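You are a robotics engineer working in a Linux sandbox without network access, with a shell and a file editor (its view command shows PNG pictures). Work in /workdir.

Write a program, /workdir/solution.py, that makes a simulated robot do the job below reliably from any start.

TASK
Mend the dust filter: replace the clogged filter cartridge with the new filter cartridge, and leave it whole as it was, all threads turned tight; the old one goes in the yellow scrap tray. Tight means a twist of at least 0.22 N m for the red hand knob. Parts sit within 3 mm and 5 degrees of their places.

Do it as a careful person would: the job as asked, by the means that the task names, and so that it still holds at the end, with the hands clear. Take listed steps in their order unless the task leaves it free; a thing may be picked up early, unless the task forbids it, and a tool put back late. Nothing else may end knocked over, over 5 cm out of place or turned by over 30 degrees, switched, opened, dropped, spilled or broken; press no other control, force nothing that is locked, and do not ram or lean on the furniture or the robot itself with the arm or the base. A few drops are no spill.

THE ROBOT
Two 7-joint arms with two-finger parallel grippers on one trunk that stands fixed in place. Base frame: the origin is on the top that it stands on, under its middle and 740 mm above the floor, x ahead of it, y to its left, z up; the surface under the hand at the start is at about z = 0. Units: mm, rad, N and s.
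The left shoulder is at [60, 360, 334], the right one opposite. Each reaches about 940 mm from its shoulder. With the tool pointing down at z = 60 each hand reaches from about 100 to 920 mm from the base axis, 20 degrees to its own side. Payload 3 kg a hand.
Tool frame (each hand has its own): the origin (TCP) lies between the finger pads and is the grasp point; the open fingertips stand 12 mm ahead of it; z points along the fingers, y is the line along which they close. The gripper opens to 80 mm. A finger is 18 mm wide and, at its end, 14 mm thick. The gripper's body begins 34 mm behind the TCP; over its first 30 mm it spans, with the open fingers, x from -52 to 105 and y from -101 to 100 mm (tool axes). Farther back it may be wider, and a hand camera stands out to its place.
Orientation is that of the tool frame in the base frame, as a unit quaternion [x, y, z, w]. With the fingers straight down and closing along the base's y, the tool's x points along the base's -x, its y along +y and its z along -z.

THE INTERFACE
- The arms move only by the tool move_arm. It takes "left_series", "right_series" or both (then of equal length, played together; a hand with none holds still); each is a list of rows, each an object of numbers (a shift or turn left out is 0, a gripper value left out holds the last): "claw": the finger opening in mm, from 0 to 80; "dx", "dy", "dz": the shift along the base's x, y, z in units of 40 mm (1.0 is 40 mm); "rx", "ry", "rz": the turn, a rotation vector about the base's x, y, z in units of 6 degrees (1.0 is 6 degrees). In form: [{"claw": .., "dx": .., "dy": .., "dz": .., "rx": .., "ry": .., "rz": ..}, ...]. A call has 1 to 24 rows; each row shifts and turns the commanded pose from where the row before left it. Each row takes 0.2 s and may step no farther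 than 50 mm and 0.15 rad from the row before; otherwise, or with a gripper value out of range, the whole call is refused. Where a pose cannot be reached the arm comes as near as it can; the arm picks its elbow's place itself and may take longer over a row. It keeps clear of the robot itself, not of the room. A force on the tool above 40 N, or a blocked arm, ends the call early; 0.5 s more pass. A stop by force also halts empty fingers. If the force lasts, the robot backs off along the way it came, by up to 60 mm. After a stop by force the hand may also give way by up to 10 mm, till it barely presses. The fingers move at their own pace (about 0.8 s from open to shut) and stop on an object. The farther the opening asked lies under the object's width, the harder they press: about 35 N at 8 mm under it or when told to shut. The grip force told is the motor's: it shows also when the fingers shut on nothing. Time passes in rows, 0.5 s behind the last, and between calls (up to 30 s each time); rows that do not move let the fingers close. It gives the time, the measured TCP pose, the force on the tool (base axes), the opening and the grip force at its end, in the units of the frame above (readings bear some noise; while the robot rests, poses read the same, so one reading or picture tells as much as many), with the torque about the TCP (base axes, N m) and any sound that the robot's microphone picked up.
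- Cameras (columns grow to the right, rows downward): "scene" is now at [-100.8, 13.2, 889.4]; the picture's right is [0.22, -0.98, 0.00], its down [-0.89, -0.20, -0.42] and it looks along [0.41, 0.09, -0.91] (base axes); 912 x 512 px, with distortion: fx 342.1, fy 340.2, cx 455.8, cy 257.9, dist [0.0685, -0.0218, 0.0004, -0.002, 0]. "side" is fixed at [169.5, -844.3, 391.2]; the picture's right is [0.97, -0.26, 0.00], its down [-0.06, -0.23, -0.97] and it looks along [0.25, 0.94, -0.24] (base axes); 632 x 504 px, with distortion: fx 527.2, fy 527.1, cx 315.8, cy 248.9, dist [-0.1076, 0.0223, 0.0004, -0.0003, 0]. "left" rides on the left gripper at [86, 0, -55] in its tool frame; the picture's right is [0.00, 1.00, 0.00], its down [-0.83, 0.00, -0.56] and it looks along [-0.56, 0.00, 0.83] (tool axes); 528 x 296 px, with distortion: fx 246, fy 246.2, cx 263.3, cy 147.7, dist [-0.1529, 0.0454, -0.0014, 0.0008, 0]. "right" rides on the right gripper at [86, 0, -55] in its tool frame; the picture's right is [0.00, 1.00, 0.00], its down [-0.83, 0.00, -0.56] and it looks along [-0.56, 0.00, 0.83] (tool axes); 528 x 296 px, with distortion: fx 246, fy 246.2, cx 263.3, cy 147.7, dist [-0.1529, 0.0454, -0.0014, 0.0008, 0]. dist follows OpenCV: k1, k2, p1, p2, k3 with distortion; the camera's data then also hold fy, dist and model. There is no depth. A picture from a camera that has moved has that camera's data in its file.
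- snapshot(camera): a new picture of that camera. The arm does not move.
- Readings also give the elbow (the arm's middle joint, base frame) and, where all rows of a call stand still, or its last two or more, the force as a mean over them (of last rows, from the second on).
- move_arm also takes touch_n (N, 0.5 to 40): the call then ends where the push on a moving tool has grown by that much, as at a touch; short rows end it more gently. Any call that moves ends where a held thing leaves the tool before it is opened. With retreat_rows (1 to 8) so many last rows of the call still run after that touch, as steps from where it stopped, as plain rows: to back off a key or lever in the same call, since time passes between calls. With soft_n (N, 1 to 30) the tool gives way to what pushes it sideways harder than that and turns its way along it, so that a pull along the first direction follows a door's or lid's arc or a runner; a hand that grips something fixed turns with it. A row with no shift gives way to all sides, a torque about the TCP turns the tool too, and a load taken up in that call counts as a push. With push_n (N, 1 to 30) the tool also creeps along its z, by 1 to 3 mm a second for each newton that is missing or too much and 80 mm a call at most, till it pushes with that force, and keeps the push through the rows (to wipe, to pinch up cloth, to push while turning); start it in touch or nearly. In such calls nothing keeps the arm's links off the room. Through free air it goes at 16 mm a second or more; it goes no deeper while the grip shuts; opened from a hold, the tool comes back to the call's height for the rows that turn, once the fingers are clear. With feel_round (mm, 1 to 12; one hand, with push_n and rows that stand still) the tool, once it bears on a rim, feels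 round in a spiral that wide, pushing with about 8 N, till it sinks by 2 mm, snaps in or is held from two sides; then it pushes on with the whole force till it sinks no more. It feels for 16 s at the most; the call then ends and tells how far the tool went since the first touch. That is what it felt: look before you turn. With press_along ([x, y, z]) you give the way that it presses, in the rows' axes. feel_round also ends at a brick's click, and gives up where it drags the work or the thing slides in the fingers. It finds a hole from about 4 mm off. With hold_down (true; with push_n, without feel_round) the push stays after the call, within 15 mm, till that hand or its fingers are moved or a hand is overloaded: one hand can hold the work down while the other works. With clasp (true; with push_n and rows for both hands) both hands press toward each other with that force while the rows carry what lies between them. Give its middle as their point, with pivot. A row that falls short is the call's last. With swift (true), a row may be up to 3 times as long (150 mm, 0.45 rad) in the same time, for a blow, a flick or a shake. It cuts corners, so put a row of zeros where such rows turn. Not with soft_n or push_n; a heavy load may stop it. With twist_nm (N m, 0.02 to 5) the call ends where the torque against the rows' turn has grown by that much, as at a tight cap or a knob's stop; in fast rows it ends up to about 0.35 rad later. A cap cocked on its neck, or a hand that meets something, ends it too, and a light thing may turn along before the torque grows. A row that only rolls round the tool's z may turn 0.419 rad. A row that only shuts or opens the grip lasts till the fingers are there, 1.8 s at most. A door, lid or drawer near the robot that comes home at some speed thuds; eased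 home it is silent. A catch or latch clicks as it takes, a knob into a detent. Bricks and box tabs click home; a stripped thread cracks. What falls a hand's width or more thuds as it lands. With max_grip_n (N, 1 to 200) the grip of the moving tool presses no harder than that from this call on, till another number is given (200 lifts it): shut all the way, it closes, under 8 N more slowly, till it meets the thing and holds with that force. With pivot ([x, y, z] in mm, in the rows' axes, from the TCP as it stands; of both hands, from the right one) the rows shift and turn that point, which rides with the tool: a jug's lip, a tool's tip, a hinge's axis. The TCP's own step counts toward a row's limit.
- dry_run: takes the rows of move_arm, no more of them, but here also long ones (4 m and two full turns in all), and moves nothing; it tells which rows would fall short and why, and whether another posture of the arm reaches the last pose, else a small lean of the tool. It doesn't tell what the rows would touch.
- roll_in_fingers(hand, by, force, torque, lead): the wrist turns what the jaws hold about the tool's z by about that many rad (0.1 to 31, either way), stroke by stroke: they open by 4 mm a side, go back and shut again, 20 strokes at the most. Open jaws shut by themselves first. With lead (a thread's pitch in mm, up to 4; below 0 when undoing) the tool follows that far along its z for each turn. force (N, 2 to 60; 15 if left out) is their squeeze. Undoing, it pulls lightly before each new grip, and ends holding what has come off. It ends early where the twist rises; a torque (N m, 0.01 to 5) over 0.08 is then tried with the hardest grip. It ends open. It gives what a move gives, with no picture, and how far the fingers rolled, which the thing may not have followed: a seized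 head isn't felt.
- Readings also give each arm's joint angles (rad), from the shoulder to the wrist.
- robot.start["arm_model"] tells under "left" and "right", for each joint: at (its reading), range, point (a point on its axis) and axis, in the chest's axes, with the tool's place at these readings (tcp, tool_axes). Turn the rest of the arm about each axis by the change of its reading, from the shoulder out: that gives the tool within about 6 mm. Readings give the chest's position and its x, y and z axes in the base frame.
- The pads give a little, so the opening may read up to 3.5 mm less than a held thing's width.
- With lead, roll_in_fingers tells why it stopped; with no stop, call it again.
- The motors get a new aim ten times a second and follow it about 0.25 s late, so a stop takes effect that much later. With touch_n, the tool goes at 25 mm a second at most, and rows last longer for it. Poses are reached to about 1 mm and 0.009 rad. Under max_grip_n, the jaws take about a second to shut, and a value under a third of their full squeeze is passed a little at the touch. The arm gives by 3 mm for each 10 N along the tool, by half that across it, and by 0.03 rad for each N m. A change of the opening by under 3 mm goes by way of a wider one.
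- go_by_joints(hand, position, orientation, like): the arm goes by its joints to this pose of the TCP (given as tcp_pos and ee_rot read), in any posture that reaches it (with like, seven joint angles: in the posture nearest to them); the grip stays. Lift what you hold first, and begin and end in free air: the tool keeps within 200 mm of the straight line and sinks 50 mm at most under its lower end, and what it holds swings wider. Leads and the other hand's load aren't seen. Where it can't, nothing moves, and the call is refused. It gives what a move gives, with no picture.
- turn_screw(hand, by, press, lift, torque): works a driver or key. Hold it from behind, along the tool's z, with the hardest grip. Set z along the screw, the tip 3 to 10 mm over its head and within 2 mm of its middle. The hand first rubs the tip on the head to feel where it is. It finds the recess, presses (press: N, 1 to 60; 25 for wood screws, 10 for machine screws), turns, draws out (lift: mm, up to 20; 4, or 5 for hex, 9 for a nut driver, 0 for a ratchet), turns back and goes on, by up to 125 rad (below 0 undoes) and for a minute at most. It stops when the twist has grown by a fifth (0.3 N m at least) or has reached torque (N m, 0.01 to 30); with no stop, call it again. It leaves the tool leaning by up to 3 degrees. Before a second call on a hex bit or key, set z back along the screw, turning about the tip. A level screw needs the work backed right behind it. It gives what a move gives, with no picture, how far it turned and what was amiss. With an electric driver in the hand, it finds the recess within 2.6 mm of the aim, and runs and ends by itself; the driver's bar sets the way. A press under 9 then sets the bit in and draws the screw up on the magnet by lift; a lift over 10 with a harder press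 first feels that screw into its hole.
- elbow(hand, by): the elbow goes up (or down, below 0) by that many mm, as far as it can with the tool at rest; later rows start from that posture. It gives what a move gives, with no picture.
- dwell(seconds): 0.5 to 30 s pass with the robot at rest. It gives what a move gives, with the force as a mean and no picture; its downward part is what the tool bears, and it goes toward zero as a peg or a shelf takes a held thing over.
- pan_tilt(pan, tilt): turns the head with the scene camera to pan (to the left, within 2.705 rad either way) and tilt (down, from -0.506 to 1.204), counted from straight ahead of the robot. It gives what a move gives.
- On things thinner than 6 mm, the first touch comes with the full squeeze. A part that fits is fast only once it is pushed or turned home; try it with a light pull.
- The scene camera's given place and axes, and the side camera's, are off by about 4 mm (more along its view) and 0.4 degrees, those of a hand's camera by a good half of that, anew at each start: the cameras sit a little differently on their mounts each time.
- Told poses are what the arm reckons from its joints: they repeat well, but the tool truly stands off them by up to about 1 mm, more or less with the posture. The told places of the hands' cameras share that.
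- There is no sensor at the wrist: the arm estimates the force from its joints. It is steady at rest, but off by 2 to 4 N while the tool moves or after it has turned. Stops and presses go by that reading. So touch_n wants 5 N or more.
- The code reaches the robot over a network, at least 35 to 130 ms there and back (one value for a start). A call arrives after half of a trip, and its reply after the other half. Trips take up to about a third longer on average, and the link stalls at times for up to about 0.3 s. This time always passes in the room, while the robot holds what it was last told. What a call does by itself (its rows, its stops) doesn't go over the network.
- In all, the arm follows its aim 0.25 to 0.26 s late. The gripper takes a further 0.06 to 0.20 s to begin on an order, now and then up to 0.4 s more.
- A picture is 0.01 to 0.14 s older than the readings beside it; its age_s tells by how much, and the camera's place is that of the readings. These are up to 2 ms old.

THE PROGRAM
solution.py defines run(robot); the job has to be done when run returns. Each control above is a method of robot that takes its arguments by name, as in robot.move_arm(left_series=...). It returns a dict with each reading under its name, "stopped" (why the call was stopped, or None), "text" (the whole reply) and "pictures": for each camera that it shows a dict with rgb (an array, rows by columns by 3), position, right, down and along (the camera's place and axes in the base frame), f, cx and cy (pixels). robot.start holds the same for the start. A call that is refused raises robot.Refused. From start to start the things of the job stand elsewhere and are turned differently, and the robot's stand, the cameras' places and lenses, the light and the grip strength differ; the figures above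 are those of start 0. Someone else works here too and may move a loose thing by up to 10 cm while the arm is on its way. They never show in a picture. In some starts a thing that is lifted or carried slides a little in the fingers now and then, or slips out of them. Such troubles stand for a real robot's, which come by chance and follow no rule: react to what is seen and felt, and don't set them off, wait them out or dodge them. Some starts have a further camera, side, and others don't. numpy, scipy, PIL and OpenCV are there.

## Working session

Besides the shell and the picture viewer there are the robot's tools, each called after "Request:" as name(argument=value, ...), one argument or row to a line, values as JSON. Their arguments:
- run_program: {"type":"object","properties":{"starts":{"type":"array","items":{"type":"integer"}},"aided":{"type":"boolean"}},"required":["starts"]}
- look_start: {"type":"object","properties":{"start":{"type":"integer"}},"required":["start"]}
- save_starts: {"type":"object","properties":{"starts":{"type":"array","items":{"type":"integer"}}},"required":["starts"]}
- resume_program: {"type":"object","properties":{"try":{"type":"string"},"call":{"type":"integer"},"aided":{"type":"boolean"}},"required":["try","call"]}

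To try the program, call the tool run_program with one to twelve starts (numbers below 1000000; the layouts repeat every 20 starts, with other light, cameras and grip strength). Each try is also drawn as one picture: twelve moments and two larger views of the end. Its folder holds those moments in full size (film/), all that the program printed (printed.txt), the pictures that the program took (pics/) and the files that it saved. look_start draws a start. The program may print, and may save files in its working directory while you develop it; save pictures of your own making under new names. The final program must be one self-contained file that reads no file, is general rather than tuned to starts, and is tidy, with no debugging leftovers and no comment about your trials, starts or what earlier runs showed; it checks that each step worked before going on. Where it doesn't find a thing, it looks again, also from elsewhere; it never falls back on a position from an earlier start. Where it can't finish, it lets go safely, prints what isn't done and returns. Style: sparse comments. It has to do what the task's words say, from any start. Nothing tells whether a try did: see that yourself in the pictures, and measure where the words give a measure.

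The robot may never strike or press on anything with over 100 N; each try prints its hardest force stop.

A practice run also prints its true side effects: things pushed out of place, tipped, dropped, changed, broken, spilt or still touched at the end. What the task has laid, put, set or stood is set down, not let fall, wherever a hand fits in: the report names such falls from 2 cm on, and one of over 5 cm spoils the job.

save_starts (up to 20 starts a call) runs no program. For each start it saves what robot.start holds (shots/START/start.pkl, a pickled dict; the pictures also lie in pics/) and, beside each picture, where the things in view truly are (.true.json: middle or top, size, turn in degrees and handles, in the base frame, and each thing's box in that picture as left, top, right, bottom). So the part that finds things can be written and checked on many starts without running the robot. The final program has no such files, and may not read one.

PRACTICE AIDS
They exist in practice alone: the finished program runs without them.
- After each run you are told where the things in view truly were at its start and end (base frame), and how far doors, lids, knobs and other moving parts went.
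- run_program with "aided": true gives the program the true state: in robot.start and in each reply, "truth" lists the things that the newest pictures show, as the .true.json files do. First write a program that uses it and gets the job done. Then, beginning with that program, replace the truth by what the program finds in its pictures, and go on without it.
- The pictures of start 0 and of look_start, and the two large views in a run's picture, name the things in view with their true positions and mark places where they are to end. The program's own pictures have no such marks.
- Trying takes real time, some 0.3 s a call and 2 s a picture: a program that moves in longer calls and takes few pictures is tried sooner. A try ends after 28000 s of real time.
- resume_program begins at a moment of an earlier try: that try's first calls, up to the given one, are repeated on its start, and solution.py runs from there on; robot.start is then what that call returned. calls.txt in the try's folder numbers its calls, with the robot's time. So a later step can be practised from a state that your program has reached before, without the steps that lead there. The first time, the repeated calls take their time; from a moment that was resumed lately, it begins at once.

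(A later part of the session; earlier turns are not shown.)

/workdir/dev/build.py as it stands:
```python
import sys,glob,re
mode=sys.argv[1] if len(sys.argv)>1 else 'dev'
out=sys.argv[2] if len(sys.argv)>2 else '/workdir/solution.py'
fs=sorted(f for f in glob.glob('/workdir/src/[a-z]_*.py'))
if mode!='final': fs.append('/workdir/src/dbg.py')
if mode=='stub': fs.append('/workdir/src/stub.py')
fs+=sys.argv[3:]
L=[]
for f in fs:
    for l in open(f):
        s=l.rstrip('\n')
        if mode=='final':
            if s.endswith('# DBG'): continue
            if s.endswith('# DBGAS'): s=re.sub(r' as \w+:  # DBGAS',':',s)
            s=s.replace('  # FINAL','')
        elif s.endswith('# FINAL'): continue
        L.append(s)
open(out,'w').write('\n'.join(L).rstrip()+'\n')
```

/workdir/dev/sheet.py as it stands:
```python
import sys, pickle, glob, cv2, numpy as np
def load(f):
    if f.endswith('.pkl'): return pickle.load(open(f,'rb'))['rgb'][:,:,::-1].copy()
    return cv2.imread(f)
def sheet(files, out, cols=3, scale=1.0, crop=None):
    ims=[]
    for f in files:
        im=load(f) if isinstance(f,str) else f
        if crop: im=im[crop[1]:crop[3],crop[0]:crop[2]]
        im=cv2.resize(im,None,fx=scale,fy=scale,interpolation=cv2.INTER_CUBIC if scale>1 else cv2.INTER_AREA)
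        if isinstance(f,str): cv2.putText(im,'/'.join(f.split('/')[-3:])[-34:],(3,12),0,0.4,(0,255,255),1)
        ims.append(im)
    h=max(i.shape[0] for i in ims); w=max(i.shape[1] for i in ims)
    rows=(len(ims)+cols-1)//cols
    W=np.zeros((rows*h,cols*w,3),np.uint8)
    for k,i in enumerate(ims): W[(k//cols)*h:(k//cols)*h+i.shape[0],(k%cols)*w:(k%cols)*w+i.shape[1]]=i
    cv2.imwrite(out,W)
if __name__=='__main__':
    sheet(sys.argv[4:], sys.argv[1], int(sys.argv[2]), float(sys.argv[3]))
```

Request:
run_program(
  starts=[212,213,214,215,216,217,218,219,220,221,222,223],
)

```text
start 212: the program ran to its end; ended at 424 s after 243 calls; force stops 0; side effects: none; picture: runs/042_start212/film.png
truly, at the start (base frame, mm): new filter cartridge middle [43.0, -160.0, 38.0], turned 171.0 degrees; filter bowl middle [327.0, -88.0, 94.0], turned -90.0 degrees; red hand knob middle [327.0, -89.0, 160.0], turned -90.0 degrees; clogged filter cartridge middle [327.0, -88.0, 78.0], turned -90.0 degrees; tray top [246.0, 157.0, 4.0], turned -60.0 degrees; leaflet middle [583.0, -217.0, 133.0], turned -94.0 degrees
truly, at the end (base frame, mm): new filter cartridge middle [327.0, -88.0, 78.0], turned 175.0 degrees; filter bowl middle [327.0, -88.0, 94.0], turned -90.0 degrees; red hand knob middle [327.0, -89.0, 160.0], turned -102.0 degrees; clogged filter cartridge middle [250.0, 157.0, 42.0], turned -90.0 degrees; tray top [246.0, 157.0, 4.0], turned -60.0 degrees; leaflet middle [583.0, -217.0, 133.0], turned -94.0 degrees
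The knob is tight: it bore 0.52 N m.
The filter is mended.

start 213: the program ran to its end; ended at 424 s after 239 calls; force stops 0; side effects: none; picture: runs/042_start213/film.png
truly, at the start (base frame, mm): new filter cartridge middle [265.0, -215.0, 38.0], turned 87.0 degrees; filter bowl middle [327.0, -88.0, 94.0], turned -90.0 degrees; red hand knob middle [327.0, -89.0, 160.0], turned -90.0 degrees; clogged filter cartridge middle [327.0, -88.0, 78.0], turned -90.0 degrees; tray top [232.0, 179.0, 4.0], turned -83.0 degrees; leaflet middle [614.0, -76.0, 133.0], turned -89.0 degrees
truly, at the end (base frame, mm): new filter cartridge middle [326.0, -88.0, 78.0], turned 97.0 degrees; filter bowl middle [327.0, -88.0, 94.0], turned -90.0 degrees; red hand knob middle [326.0, -89.0, 160.0], turned -140.0 degrees; clogged filter cartridge middle [234.0, 184.0, 42.0], turned -111.0 degrees; tray top [232.0, 179.0, 4.0], turned -83.0 degrees; yellow scrap tray middle [232.0, 179.0, 18.0], turned -83.0 degrees
The knob is tight: it bore 0.37 N m.
The filter is mended.

start 214: the program ran to its end; ended at 425 s after 247 calls; force stops 0; side effects: none; picture: runs/042_start214/film.png
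truly, at the start (base frame, mm): new filter cartridge middle [129.0, -172.0, 38.0], turned -140.0 degrees; filter bowl middle [277.0, -88.0, 94.0], turned -90.0 degrees; red hand knob middle [277.0, -89.0, 160.0], turned -90.0 degrees; clogged filter cartridge middle [277.0, -88.0, 78.0], turned -90.0 degrees; tray top [134.0, 102.0, 4.0], turned -86.0 degrees; leaflet middle [549.0, -112.0, 133.0], turned -89.0 degrees
truly, at the end (base frame, mm): new filter cartridge middle [278.0, -88.0, 78.0], turned -140.0 degrees; filter bowl middle [278.0, -88.0, 94.0], turned -90.0 degrees; red hand knob middle [276.0, -89.0, 160.0], turned -141.0 degrees; clogged filter cartridge middle [132.0, 99.0, 42.0], turned -101.0 degrees; tray top [134.0, 102.0, 4.0], turned -86.0 degrees
The knob is tight: it bore 0.62 N m.
The filter is mended.

start 215: the program ran to its end; ended at 433 s after 252 calls; force stops 0; side effects: none; picture: runs/042_start215/film.png
truly, at the start (base frame, mm): new filter cartridge middle [322.0, -315.0, 38.0], turned 29.0 degrees; filter bowl middle [327.0, 12.0, 94.0], turned -90.0 degrees; red hand knob middle [327.0, 11.0, 160.0], turned -90.0 degrees; clogged filter cartridge middle [327.0, 12.0, 78.0], turned -90.0 degrees; tray top [379.0, 308.0, 4.0], turned -59.0 degrees; leaflet middle [605.0, 40.0, 133.0], turned -86.0 degrees; yellow scrap tray middle [379.0, 308.0, 18.0], turned -59.0 degrees
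truly, at the end (base frame, mm): new filter cartridge middle [327.0, 12.0, 78.0], turned 52.0 degrees; filter bowl middle [328.0, 12.0, 94.0], turned -90.0 degrees; red hand knob middle [326.0, 11.0, 160.0], turned -131.0 degrees; clogged filter cartridge middle [378.0, 309.0, 42.0], turned -80.0 degrees; tray top [379.0, 308.0, 4.0], turned -59.0 degrees; yellow scrap tray middle [379.0, 308.0, 18.0], turned -59.0 degrees
The knob is tight: it bore 0.49 N m.
The filter is mended.

start 216: the program ran to its end; ended at 454 s after 254 calls; force stops 0; side effects: none; picture: runs/042_start216/film.png
truly, at the start (base frame, mm): new filter cartridge middle [217.0, -249.0, 38.0], turned 114.0 degrees; filter bowl middle [327.0, 12.0, 94.0], turned -90.0 degrees; red hand knob middle [327.0, 11.0, 160.0], turned -90.0 degrees; clogged filter cartridge middle [327.0, 12.0, 78.0], turned -90.0 degrees; tray top [403.0, 328.0, 4.0], turned -63.0 degrees; leaflet middle [583.0, -77.0, 133.0], turned -98.0 degrees; yellow scrap tray middle [403.0, 328.0, 18.0], turned -63.0 degrees
truly, at the end (base frame, mm): new filter cartridge middle [328.0, 12.0, 78.0], turned 114.0 degrees; filter bowl middle [328.0, 13.0, 94.0], turned -90.0 degrees; red hand knob middle [326.0, 11.0, 160.0], turned -133.0 degrees; clogged filter cartridge middle [405.0, 330.0, 42.0], turned -90.0 degrees; tray top [403.0, 328.0, 4.0], turned -63.0 degrees; yellow scrap tray middle [403.0, 328.0, 18.0], turned -63.0 degrees
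The knob is tight: it bore 0.54 N m.
The filter is mended.

start 217: the program ran to its end; ended at 467 s after 267 calls; force stops 1, the hardest at 40 N; side effects: none; picture: runs/042_start217/film.png
truly, at the start (base frame, mm): new filter cartridge middle [168.0, -252.0, 38.0], turned -56.0 degrees; filter bowl middle [327.0, 12.0, 94.0], turned -90.0 degrees; red hand knob middle [327.0, 11.0, 160.0], turned -90.0 degrees; clogged filter cartridge middle [327.0, 12.0, 78.0], turned -90.0 degrees; tray top [299.0, 294.0, 4.0], turned -96.0 degrees; leaflet middle [587.0, 3.0, 133.0], turned -96.0 degrees; yellow scrap tray middle [299.0, 294.0, 18.0], turned -96.0 degrees
truly, at the end (base frame, mm): new filter cartridge middle [327.0, 12.0, 78.0], turned -56.0 degrees; filter bowl middle [327.0, 13.0, 94.0], turned -82.0 degrees; red hand knob middle [328.0, 13.0, 160.0], turned 48.0 degrees; clogged filter cartridge middle [302.0, 291.0, 42.0], turned -99.0 degrees; tray top [299.0, 294.0, 4.0], turned -96.0 degrees; yellow scrap tray middle [299.0, 294.0, 18.0], turned -96.0 degrees
Trying again: the bowl slipped out of the fingers.
The knob is tight: it bore 0.61 N m.
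The filter is mended.

start 218: the program ran to its end; ended at 431 s after 242 calls; force stops 0; side effects: none; picture: runs/042_start218/film.png
truly, at the start (base frame, mm): new filter cartridge middle [230.0, -248.0, 38.0], turned -138.0 degrees; filter bowl middle [227.0, -38.0, 94.0], turned -90.0 degrees; red hand knob middle [227.0, -39.0, 160.0], turned -90.0 degrees; clogged filter cartridge middle [227.0, -38.0, 78.0], turned -90.0 degrees; tray top [267.0, 237.0, 4.0], turned -73.0 degrees; leaflet middle [503.0, -57.0, 133.0], turned -87.0 degrees
truly, at the end (base frame, mm): new filter cartridge middle [227.0, -38.0, 78.0], turned -138.0 degrees; filter bowl middle [228.0, -38.0, 94.0], turned -90.0 degrees; red hand knob middle [226.0, -39.0, 160.0], turned -117.0 degrees; clogged filter cartridge middle [265.0, 238.0, 42.0], turned -104.0 degrees; tray top [267.0, 237.0, 4.0], turned -73.0 degrees; yellow scrap tray middle [267.0, 237.0, 18.0], turned -73.0 degrees
The knob is tight: it bore 0.54 N m.
The filter is mended.

start 219: the program ran to its end; ended at 413 s after 239 calls; force stops 0; side effects: none; picture: runs/042_start219/film.png
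truly, at the start (base frame, mm): new filter cartridge middle [325.0, -250.0, 38.0], turned 69.0 degrees; filter bowl middle [327.0, 12.0, 94.0], turned -90.0 degrees; red hand knob middle [327.0, 11.0, 160.0], turned -90.0 degrees; clogged filter cartridge middle [327.0, 12.0, 78.0], turned -90.0 degrees; tray top [252.0, 228.0, 4.0], turned -76.0 degrees; leaflet middle [617.0, -29.0, 133.0], turned -89.0 degrees
truly, at the end (base frame, mm): new filter cartridge middle [327.0, 12.0, 78.0], turned 69.0 degrees; filter bowl middle [327.0, 12.0, 94.0], turned -90.0 degrees; red hand knob middle [326.0, 11.0, 160.0], turned -122.0 degrees; clogged filter cartridge middle [253.0, 228.0, 42.0], turned -90.0 degrees; tray top [252.0, 228.0, 4.0], turned -76.0 degrees; yellow scrap tray middle [252.0, 228.0, 18.0], turned -76.0 degrees
The knob is tight: it bore 0.51 N m.
The filter is mended.

start 220: the program ran to its end; ended at 500 s after 279 calls; force stops 0; side effects: none; picture: runs/042_start220/film.png
truly, at the start (base frame, mm): new filter cartridge middle [254.0, -293.0, 38.0], turned -88.0 degrees; filter bowl middle [327.0, 12.0, 94.0], turned -90.0 degrees; red hand knob middle [327.0, 11.0, 160.0], turned -90.0 degrees; clogged filter cartridge middle [327.0, 12.0, 78.0], turned -90.0 degrees; tray top [316.0, 268.0, 4.0], turned -107.0 degrees; leaflet middle [608.0, -29.0, 133.0], turned -91.0 degrees
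truly, at the end (base frame, mm): new filter cartridge middle [327.0, 12.0, 78.0], turned -78.0 degrees; filter bowl middle [327.0, 13.0, 94.0], turned -90.0 degrees; red hand knob middle [326.0, 12.0, 160.0], turned 165.0 degrees; clogged filter cartridge middle [319.0, 269.0, 42.0], turned -80.0 degrees; tray top [316.0, 268.0, 4.0], turned -107.0 degrees; yellow scrap tray middle [316.0, 268.0, 18.0], turned -107.0 degrees
Trying again: the bowl slipped out of the fingers.
The knob is tight: it bore 0.37 N m.
The filter is mended.

start 221: the program ran to its end; ended at 442 s after 247 calls; force stops 0; side effects: none; picture: runs/042_start221/film.png
truly, at the start (base frame, mm): new filter cartridge middle [278.0, -199.0, 38.0], turned 142.0 degrees; filter bowl middle [327.0, -88.0, 94.0], turned -90.0 degrees; red hand knob middle [327.0, -89.0, 160.0], turned -90.0 degrees; clogged filter cartridge middle [327.0, -88.0, 78.0], turned -90.0 degrees; tray top [180.0, 151.0, 4.0], turned -62.0 degrees; leaflet middle [600.0, -138.0, 133.0], turned -94.0 degrees
truly, at the end (base frame, mm): new filter cartridge middle [327.0, -88.0, 78.0], turned 142.0 degrees; filter bowl middle [327.0, -87.0, 94.0], turned -90.0 degrees; red hand knob middle [327.0, -87.0, 160.0], turned 78.0 degrees; clogged filter cartridge middle [179.0, 149.0, 42.0], turned -90.0 degrees; tray top [180.0, 151.0, 4.0], turned -62.0 degrees
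The knob is tight: it bore 0.50 N m.
The filter is mended.

start 222: the program ran to its end; ended at 439 s after 256 calls; force stops 0; side effects: none; picture: runs/042_start222/film.png
truly, at the start (base frame, mm): new filter cartridge middle [199.0, -266.0, 38.0], turned 57.0 degrees; filter bowl middle [227.0, -38.0, 94.0], turned -90.0 degrees; red hand knob middle [227.0, -39.0, 160.0], turned -90.0 degrees; clogged filter cartridge middle [227.0, -38.0, 78.0], turned -90.0 degrees; tray top [282.0, 290.0, 4.0], turned -51.0 degrees; leaflet middle [487.0, -158.0, 133.0], turned -87.0 degrees; yellow scrap tray middle [282.0, 290.0, 18.0], turned -51.0 degrees
truly, at the end (base frame, mm): new filter cartridge middle [227.0, -38.0, 78.0], turned 57.0 degrees; filter bowl middle [228.0, -38.0, 94.0], turned -90.0 degrees; red hand knob middle [226.0, -39.0, 160.0], turned -125.0 degrees; clogged filter cartridge middle [279.0, 290.0, 42.0], turned -66.0 degrees; tray top [282.0, 290.0, 4.0], turned -51.0 degrees; yellow scrap tray middle [282.0, 290.0, 18.0], turned -51.0 degrees; leaflet middle [487.0, -158.0, 133.0], turned -87.0 degrees
Trying again: the knob is not as it was left.
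The knob is tight: it bore 0.71 N m.
The filter is mended.

start 223: the program ran to its end; ended at 455 s after 261 calls; force stops 0; side effects: none; picture: runs/042_start223/film.png
truly, at the start (base frame, mm): new filter cartridge middle [193.0, -229.0, 38.0], turned 124.0 degrees; filter bowl middle [277.0, -88.0, 94.0], turned -90.0 degrees; red hand knob middle [277.0, -89.0, 160.0], turned -90.0 degrees; clogged filter cartridge middle [277.0, -88.0, 78.0], turned -90.0 degrees; tray top [139.0, 177.0, 4.0], turned -52.0 degrees; leaflet middle [531.0, -177.0, 133.0], turned -95.0 degrees
truly, at the end (base frame, mm): new filter cartridge middle [278.0, -88.0, 78.0], turned 144.0 degrees; filter bowl middle [278.0, -88.0, 94.0], turned -90.0 degrees; red hand knob middle [278.0, -87.0, 160.0], turned 42.0 degrees; clogged filter cartridge middle [137.0, 177.0, 42.0], turned -135.0 degrees; tray top [139.0, 177.0, 4.0], turned -52.0 degrees; leaflet middle [531.0, -177.0, 133.0], turned -95.0 degrees
The knob is tight: it bore 0.57 N m.
The filter is mended.
```

```bash
cd /workdir; cp solution.py dev/final_1015.py
```

```text
(no output)
```

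```bash
cd /workdir
grep -v "move_arm$\|snapshot$\|go_by_joints$" runs/042_start217/calls.txt | head; ls runs/042_start217/film; ls runs/042_start217/pics/*.png | tr '\n' ' ' | sed 's#runs/042_start217/pics/##g'; echo; python3 - <<'E'
import cv2,numpy as np,glob
ims=[]
for s in range(212,224):
    im=cv2.imread(f'/workdir/runs/042_start{s}/film.png')[620:980]
    im=cv2.resize(im,None,fx=0.62,fy=0.62,interpolation=cv2.INTER_AREA); cv2.putText(im,str(s),(5,18),0,0.6,(0,255,255),2); ims.append(im)
cv2.imwrite('/workdir/v/ends042.png',np.vstack([np.hstack(ims[i:i+2]) for i in range(0,12,2)]))
E
```

```text
00_0s.png
01_23s.png
02_53s.png
03_74s.png
04_101s.png
05_127s.png
06_165s.png
07_208s.png
08_265s.png
09_317s.png
10_392s.png
11_467s.png
000_left.png 000_right.png 000_scene.png 000_side.png 003_left.png 007_right.png 013_left.png 015_left.png 017_left.png 025_right.png 028_right.png 030_right.png 035_right.png 040_right.png 045_right.png 097_right.png 112_right.png 116_left.png 121_left.png 124_left.png 126_left.png 131_left.png 142_left.png 149_right.png 153_right.png 157_right.png 161_right.png 166_right.png 170_right.png 173_right.png 178_right.png 182_right.png 186_right.png 190_right.png 194_right.png 200_right.png 207_right.png 214_right.png 220_right.png 227_right.png 233_right.png 239_right.png 246_right.png 252_right.png 259_right.png 265_right.png 272_right.png 278_right.png 285_right.png 292_right.png 298_right.png 305_right.png 
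```

View /workdir/v/ends042.png

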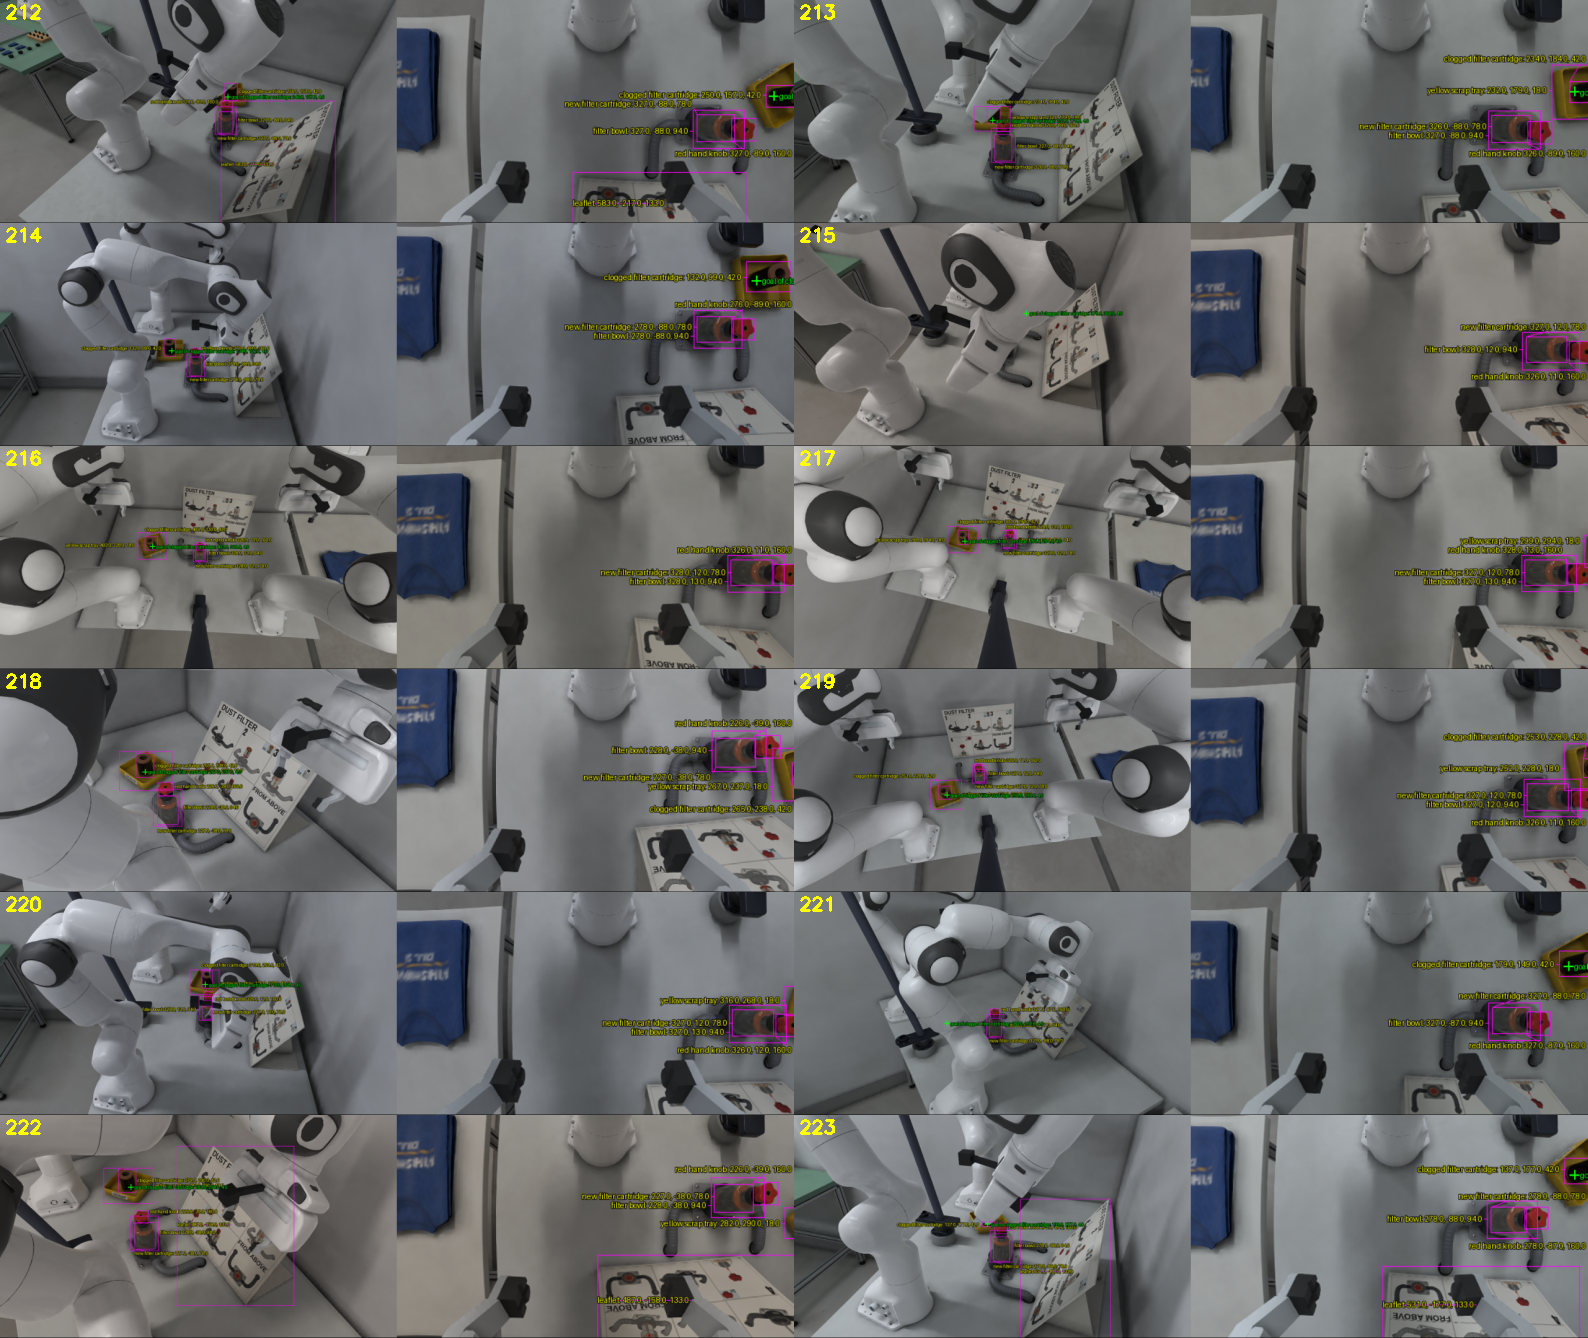

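```bash
cd /workdir; python3 dev/build.py dev
```

```text
(no output)
```

Request:
run_program(
  starts=[217],
  aided=true,
)

```text
start 217: the program ran to its end; ended at 465 s after 273 calls; force stops 0; side effects: none; picture: runs/043_start217/film.png
truly, at the start (base frame, mm): new filter cartridge middle [168.0, -252.0, 38.0], turned -56.0 degrees; filter bowl middle [327.0, 12.0, 94.0], turned -90.0 degrees; red hand knob middle [327.0, 11.0, 160.0], turned -90.0 degrees; clogged filter cartridge middle [327.0, 12.0, 78.0], turned -90.0 degrees; tray top [299.0, 294.0, 4.0], turned -96.0 degrees; leaflet middle [587.0, 3.0, 133.0], turned -96.0 degrees; yellow scrap tray middle [299.0, 294.0, 18.0], turned -96.0 degrees
truly, at the end (base frame, mm): new filter cartridge middle [327.0, 12.0, 78.0], turned -61.0 degrees; filter bowl middle [327.0, 13.0, 94.0], turned -80.0 degrees; red hand knob middle [326.0, 11.0, 160.0], turned -135.0 degrees; clogged filter cartridge middle [303.0, 292.0, 42.0], turned -92.0 degrees; tray top [299.0, 294.0, 4.0], turned -96.0 degrees; yellow scrap tray middle [299.0, 294.0, 18.0], turned -96.0 degrees
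Trying again: the bowl slipped out of the fingers.
The knob is tight: it bore 0.55 N m.
The filter is mended.
465.0
```

```bash
cd /workdir; cp dev/final_1015.py solution.py; grep -n "RETRY" runs/043_start217/log.txt; grep -n "stopped" runs/043_start217/log.txt | grep -v "touch_n" | cut -c1-260; grep -B14 -A4 "RETRY" runs/043_start217/log.txt | cut -c1-250
```

```text
105:RETRY the bowl slipped out of the fingers 162.4 24.0
104:    r 162.4 [325.8, 12.2, 294.6, 54.2, 30.2] e [-0.5, -0.0, -0.4, 0.2, 0.2] F [-0.3, -0.9, -0.9] T 0.02 g 0.0 q [0.9, 0.1, 0.0, 2.0, 0.0, 1.6, 0.0]  stopped in row 9 (right hand): the held thing left the tool; the commanded pose is now the ['heard: thud']
    r 147.4 [186.5, 13.1, 300.1, 138.6, 0.4] e [-0.5, 0.0, 0.1, 0.1, 0.1] F [-0.3, -0.9, -0.9] T -0.37 g 63.3 q [0.6, -0.5, 0.6, 2.6, 0.3, 1.0, -1.4]   
    r 150.1 [334.3, 23.2, 300.0, 54.1, 29.9] e [0.0, 0.0, 0.0, 0.0, 0.0] F [0.0, -1.5, 1.7] T -0.18 g 63.3 q [0.9, 0.1, -0.0, 1.9, 0.0, 1.6, 0.0] {'swing': [0.0, 0.0, -0.0, -0.0, -0.0, -0.0, -0.0]}  
    r 151.5 [333.7, 22.8, 219.3, 54.1, 30.1] e [-0.2, -0.2, -0.4, 0.1, 0.1] F [-2.2, -1.7, 1.8] T -0.09 g 79.9 q [0.9, 0.2, 0.0, 2.0, 0.0, 1.4, 0.0]   
    pic 12 right approach bowl
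  locate bowl [327.0, 12.8, 94.0] slant 0 spin -6 fit 0.46 ERR [0.0, 0.8, 0.0] tilt 0 dspin 11
  pinpoint bowl [326.3, 12.2, 94.0] slant 0 spin -6 fit 0.46 ERR [-0.7, 0.2, 0.0] tilt 0 dspin 11
  loose bowl 1.01 right [326.0, 12.0, 148.0, 54.0, 30.0] 108 30 0
    r 153.1 [325.9, 11.6, 219.4, 54.1, 30.0] e [-0.4, -0.6, -0.3, 0.1, -0.0] F [0.1, -0.1, 1.1] T -0.18 g 62.0 q [0.9, 0.2, 0.0, 2.1, 0.0, 1.4, 0.0]   
    r 156.5 [325.9, 12.1, 147.9, 54.1, 30.0] e [-0.4, -0.1, -0.1, 0.1, -0.0] F [0.3, -0.7, 1.4] T 0.19 g 62.0 q [0.9, 0.3, 0.0, 2.1, -0.0, 1.2, 0.0] {'touch_n': 10}  
    r 158.0 [326.0, 12.0, 147.9, 54.1, 30.0] e [-0.3, -0.2, -0.1, 0.1, -0.0] F [0.9, -0.8, 1.3] T 0.21 g 39.2 q [0.9, 0.3, 0.0, 2.1, -0.0, 1.2, 0.0] {'max_grip_n': 200}  
  plan clogged cartridge 2.32 ('left', [327.0, 13.0, 104.0, -50.0, 55.0], [302.0, 292.0, 68.0, -50.0, 55.0])
  plan new cartridge 2.54 ('right', [168.0, -255.0, 64.0, 40.0, 55.0], [327.0, 13.0, 104.0, 40.0, 55.0])
  parking bowl 1.88 [227.0, -87.0, 108.0, 54.0, 30.0]
    r 162.4 [325.8, 12.2, 294.6, 54.2, 30.2] e [-0.5, -0.0, -0.4, 0.2, 0.2] F [-0.3, -0.9, -0.9] T 0.02 g 0.0 q [0.9, 0.1, 0.0, 2.0, 0.0, 1.6, 0.0]  stopped in row 9 (right hand): the held thing left the tool; the commanded pose is now the ['heard: t
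RETRY the bowl slipped out of the fingers 162.4 24.0
    r 163.6 [325.8, 12.2, 294.7, 54.2, 30.2] e [0.0, 0.0, 0.1, 0.0, 0.0] F [-0.4, -0.7, -1.0] T 0.05 g 0.0 q [0.9, 0.1, 0.0, 2.0, 0.0, 1.6, 0.0]   
    r 164.8 [325.8, 12.2, 294.6, 54.2, 30.2] e [0.0, 0.0, -0.1, 0.0, 0.0] F [-0.4, -0.8, -1.0] T 0.03 g 22.0 q [0.9, 0.1, 0.0, 2.0, 0.0, 1.6, 0.0] {'max_grip_n': 200}  
    r 165.5 [325.8, 12.1, 300.1, 54.1, 30.1] e [0.0, -0.1, 0.1, -0.1, -0.2] F [-0.3, -0.6, -1.8] T -0.02 g 22.0 q [0.9, 0.1, 0.0, 2.0, 0.0, 1.6, 0.0]   
    r 167.3 [329.7, -200.4, 400.2, -0.1, 34.0] e [0.0, 0.0, 0.0, 0.0, 0.0] F [0.7, 2.6, 1.7] T 0.16 g 22.0 q [0.4, -0.4, 0.0, 2.3, 0.2, 1.8, 0.4] {'swing': [-0.0, -0.0, 0.0, 0.0, 0.0, 0.0, -0.0]}  
```

```bash
cd /workdir; awk '{printf "%s:%s%s ", $1, $2, substr($4,1,1)}' runs/042_start217/calls.txt | fold -w 220; echo; F=$(ls runs/042_start217/pics/*.png | sed -n 16,39p); python3 dev/sheet.py v/s217.png 4 0.75 $F
```

```text
1:0.8m 2:2.8m 3:2.9s 4:3.7m 5:6.5m 6:6.5s 7:8.9g 8:9.8m 9:11.8g 10:13.0m 11:13.1s 12:14.9m 13:14.9s 14:16.7m 15:16.8s 16:18.2m 17:23.4g 18:24.4m 19:26.9g 20:28.0m 21:28.1s 22:29.9m 23:30.0s 24:31.8m 25:31.9s 26:34.1m 27:
40.5g 28:41.9m 29:42.0s 30:43.4m 31:45.7m 32:46.5m 33:46.6s 34:48.1m 35:53.2g 36:54.6m 37:54.7s 38:56.1m 39:58.4m 40:60.1m 41:62.5m 42:66.9m 43:69.3m 44:73.6m 45:76.0m 46:80.5m 47:82.8m 48:87.3m 49:89.7m 50:93.8m 51:96.2
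m 52:100.6m 53:103.0m 54:107.3m 55:109.7m 56:114.0m 57:116.3m 58:120.6m 59:123.0m 60:127.5m 61:129.9m 62:134.2m 63:136.5m 64:140.8m 65:143.2m 66:144.7m 67:147.4m 68:148.6m 69:151.2m 70:152.2m 71:153.4m 72:155.6m 73:158.3
g 74:159.7m 75:159.8s 76:161.4m 77:164.8m 78:165.6m 79:166.8m 80:170.3m 81:173.1m 82:174.2m 83:175.4m 84:176.6m 85:178.8m 86:180.6g 87:182.1m 88:182.2s 89:183.6g 90:184.6m 91:184.7s 92:188.2g 93:189.2m 94:191.3g 95:192.9
m 96:193.0s 97:194.6m 98:194.8s 99:196.4m 100:196.5s 101:202.4m 102:208.1g 103:209.7m 104:209.7s 105:211.2m 106:214.3m 107:216.0m 108:218.5m 109:222.7m 110:223.4m 111:226.2m 112:227.4m 113:228.5m 114:228.6s 115:230.9m 11
6:232.8g 117:233.8m 118:235.8g 119:237.7m 120:237.8s 121:239.6m 122:242.8m 123:244.5m 124:244.5s 125:245.9m 126:249.9m 127:250.0s 128:256.9m 129:258.1m 130:259.2m 131:259.3s 132:260.9m 133:262.9g 134:264.5m 135:264.6s 13
6:267.3m 137:270.7m 138:272.4m 139:272.5s 140:273.8m 141:276.6m 142:276.7s 143:283.6m 144:284.8m 145:286.0m 146:286.1s 147:287.7m 148:289.9g 149:292.1m 150:292.2s 151:293.7m 152:296.5m 153:298.1m 154:298.2s 155:300.1m 15
6:302.5m 157:302.6s 158:303.5m 159:305.7m 160:306.8m 161:306.9s 162:307.9m 163:310.2m 164:312.4m 165:313.6m 166:315.8m 167:315.9s 168:316.8m 169:319.2m 170:321.3m 171:322.9m 172:325.1m 173:325.2s 174:326.1m 175:328.5m 17
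6:330.7m 177:331.9m 178:334.1m 179:334.2s 180:335.1m 181:337.5m 182:339.8m 183:341.4m 184:343.6m 185:343.7s 186:344.6m 187:347.2m 188:349.4m 189:350.4m 190:352.6m 191:352.6s 192:353.5m 193:355.9m 194:358.1m 195:359.5m 19
6:361.7m 197:361.8s 198:362.7m 199:364.9m 200:367.1m 201:368.1m 202:370.3m 203:370.4s 204:371.3m 205:373.7m 206:376.1m 207:377.6m 208:379.9m 209:379.9s 210:380.9m 211:383.2m 212:385.4m 213:387.0m 214:389.2m 215:389.3s 21
6:390.2m 217:392.4m 218:394.6m 219:396.0m 220:398.2m 221:398.3s 222:399.2m 223:401.6m 224:403.8m 225:404.7m 226:406.9m 227:407.0s 228:407.9m 229:410.3m 230:412.5m 231:414.1m 232:416.3m 233:416.4s 234:417.3m 235:419.6m 23
6:421.5m 237:423.1m 238:426.7m 239:426.8s 240:427.9m 241:430.3m 242:436.2m 243:437.6m 244:439.8m 245:439.8s 246:441.0m 247:442.1m 248:443.3m 249:444.5m 250:445.9m 251:447.1m 252:447.2s 253:448.1m 254:450.4m 255:451.6m 25
6:452.8m 257:454.0m 258:454.1s 259:455.2m 260:456.9m 261:458.0m 262:459.2m 263:460.0m 264:460.1s 265:461.6m 266:465.7g 267:466.7m 
```

View /workdir/v/s217.png

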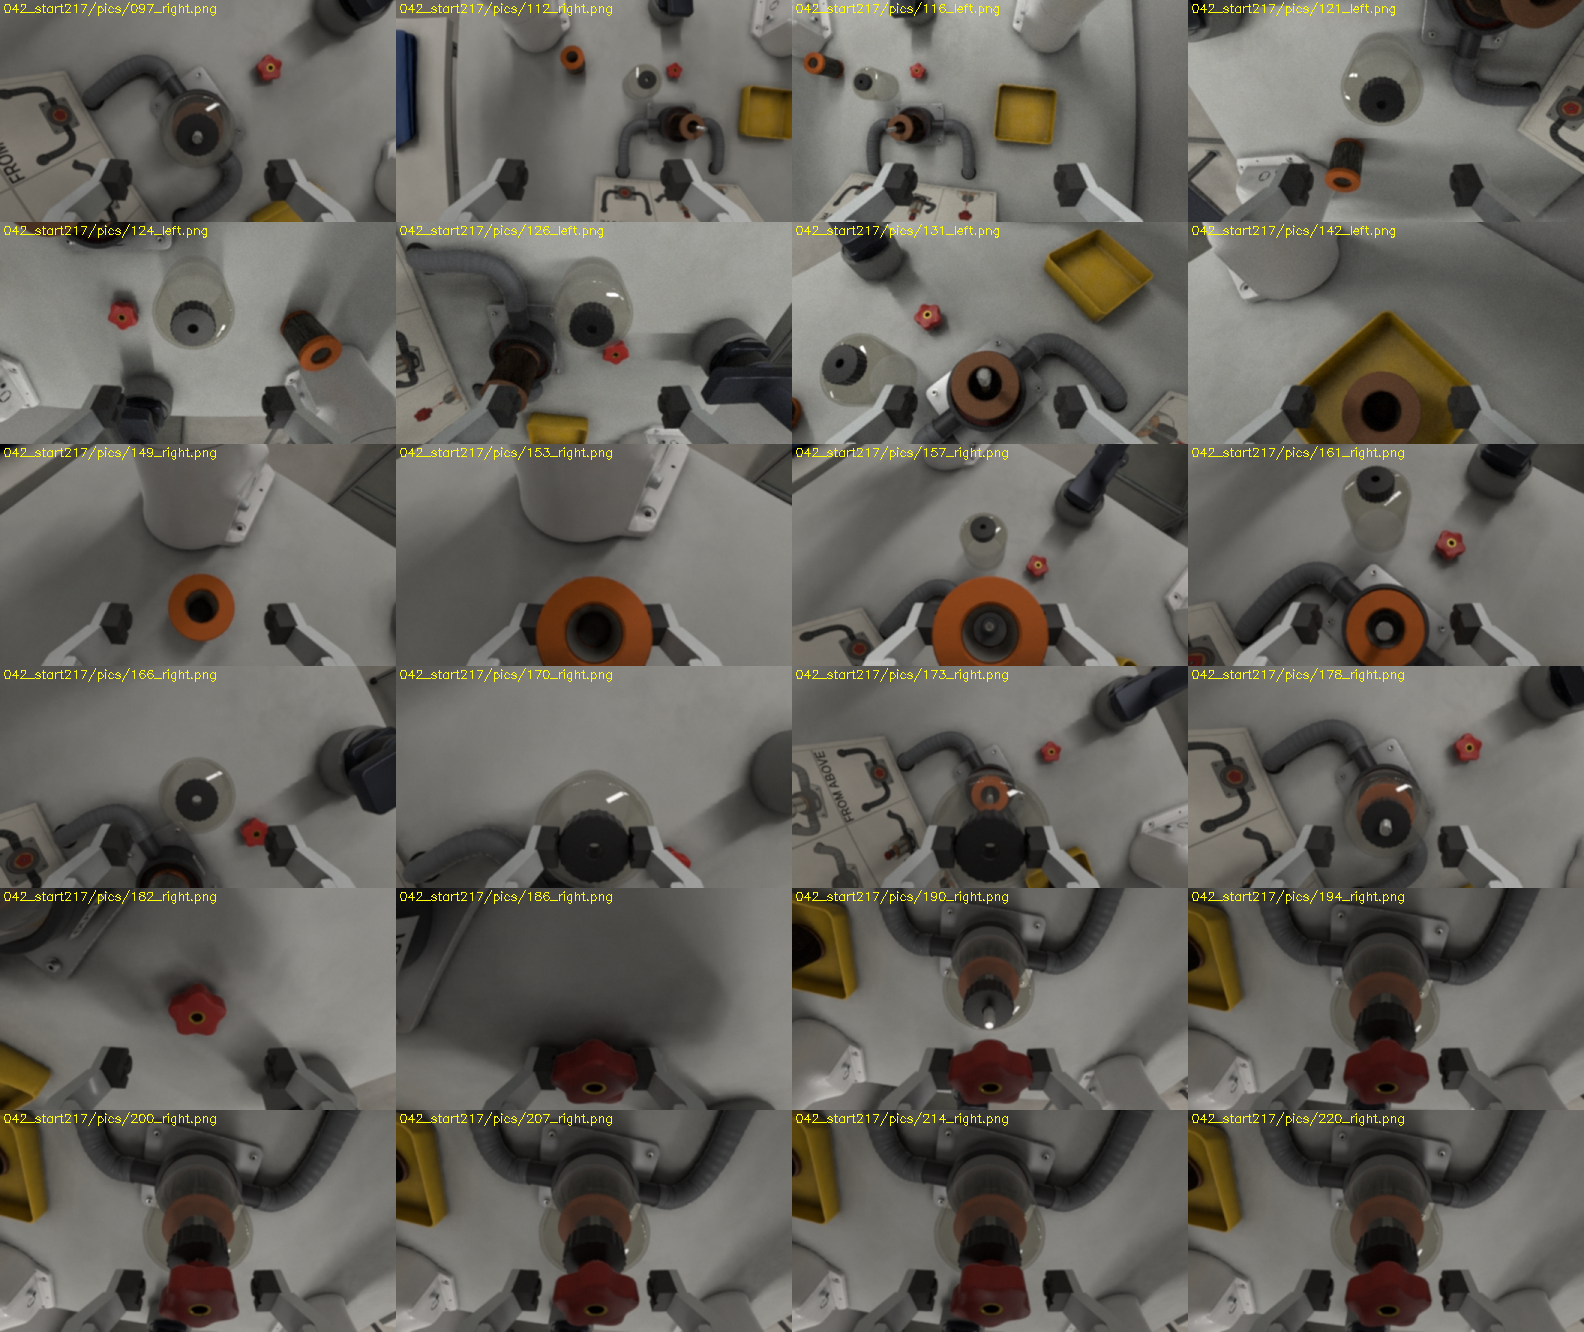

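```bash
cd /workdir; cat > solution.py <<'E'
def run(robot):
    print('\n'.join(l for l in robot.start['text'].split('\n') if not l.startswith(('left', 'chest', 'head'))))
E
```

```text
(no output)
```

Request:
resume_program(
  try="042_start217",
  call=236,
)

```text
start 217: the program ran to its end; ended at 422 s after 0 calls; force stops 1, the hardest at 40 N; side effects: df nut is still touched; picture: runs/044_start217/film.png
truly, at the start (base frame, mm): new filter cartridge middle [168.0, -252.0, 38.0], turned -56.0 degrees; filter bowl middle [327.0, 12.0, 94.0], turned -90.0 degrees; red hand knob middle [327.0, 11.0, 160.0], turned -90.0 degrees; clogged filter cartridge middle [327.0, 12.0, 78.0], turned -90.0 degrees; tray top [299.0, 294.0, 4.0], turned -96.0 degrees; leaflet middle [587.0, 3.0, 133.0], turned -96.0 degrees; yellow scrap tray middle [299.0, 294.0, 18.0], turned -96.0 degrees
truly, at the end (base frame, mm): new filter cartridge middle [327.0, 12.0, 78.0], turned -56.0 degrees; filter bowl middle [327.0, 13.0, 94.0], turned -82.0 degrees; red hand knob middle [328.0, 13.0, 160.0], turned 59.0 degrees; clogged filter cartridge middle [302.0, 291.0, 42.0], turned -99.0 degrees; tray top [299.0, 294.0, 4.0], turned -96.0 degrees; leaflet middle [587.0, 3.0, 133.0], turned -96.0 degrees; yellow scrap tray middle [299.0, 294.0, 18.0], turned -96.0 degrees
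time: 421.5
right_tcp_pos: [328.3, 13.3, 163.1]
right_ee_rot: [-0.644, 0.765, 0.001, 0.001]
right_wrist_force: [4.1, 0.0, -0.3]
right_ft_torque: [-0.42, -0.14, -0.07]
right_finger_gap: 40.2
right_grasp_force: 12.4
right_joint angles: [0.476, 0.037, 0.468, 2.532, -0.03, 0.574, -0.429]
right_elbow: [119.0, -287.8, 646.8]
right joints allow a turn about the tool's z of: [2.443, -3.142]
stops so far: 1, the hardest at 40 N
stopped in row 7 (right hand): the force on the tool changed by as much as was asked; the commanded pose now lies on the row's line, as far along as the tool got
```

Request:
resume_program(
  try="042_start217",
  call=242,
)

```text
start 217: the program ran to its end; ended at 436 s after 0 calls; force stops 0; side effects: df nut is still touched; picture: runs/045_start217/film.png
truly, at the start (base frame, mm): new filter cartridge middle [168.0, -252.0, 38.0], turned -56.0 degrees; filter bowl middle [327.0, 12.0, 94.0], turned -90.0 degrees; red hand knob middle [327.0, 11.0, 160.0], turned -90.0 degrees; clogged filter cartridge middle [327.0, 12.0, 78.0], turned -90.0 degrees; tray top [299.0, 294.0, 4.0], turned -96.0 degrees; leaflet middle [587.0, 3.0, 133.0], turned -96.0 degrees; yellow scrap tray middle [299.0, 294.0, 18.0], turned -96.0 degrees
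truly, at the end (base frame, mm): new filter cartridge middle [327.0, 12.0, 78.0], turned -56.0 degrees; filter bowl middle [327.0, 13.0, 94.0], turned -82.0 degrees; red hand knob middle [328.0, 13.0, 160.0], turned 51.0 degrees; clogged filter cartridge middle [302.0, 291.0, 42.0], turned -99.0 degrees; tray top [299.0, 294.0, 4.0], turned -96.0 degrees; leaflet middle [587.0, 3.0, 133.0], turned -96.0 degrees; yellow scrap tray middle [299.0, 294.0, 18.0], turned -96.0 degrees
time: 436.2
right_tcp_pos: [327.5, 12.8, 162.0]
right_ee_rot: [-0.168, 0.986, 0.0, 0.001]
right_wrist_force: [5.9, -0.4, 0.7]
right_ft_torque: [-0.64, -0.33, 0.49]
right_finger_gap: 41.9
right_grasp_force: 14.8
right_joint angles: [0.501, 0.038, 0.445, 2.534, -0.031, 0.571, 0.635]
right_elbow: [119.0, -286.8, 646.8]
right joints allow a turn about the tool's z of: [1.396, -4.189]
stops so far: 1, the hardest at 40 N
```

```bash
cd /workdir; cp dev/final_1015.py solution.py
```

```text
(no output)
```

```bash
cd /workdir; cmp solution.py dev/final_1015.py && echo final-in-place
```

```text
final-in-place
```

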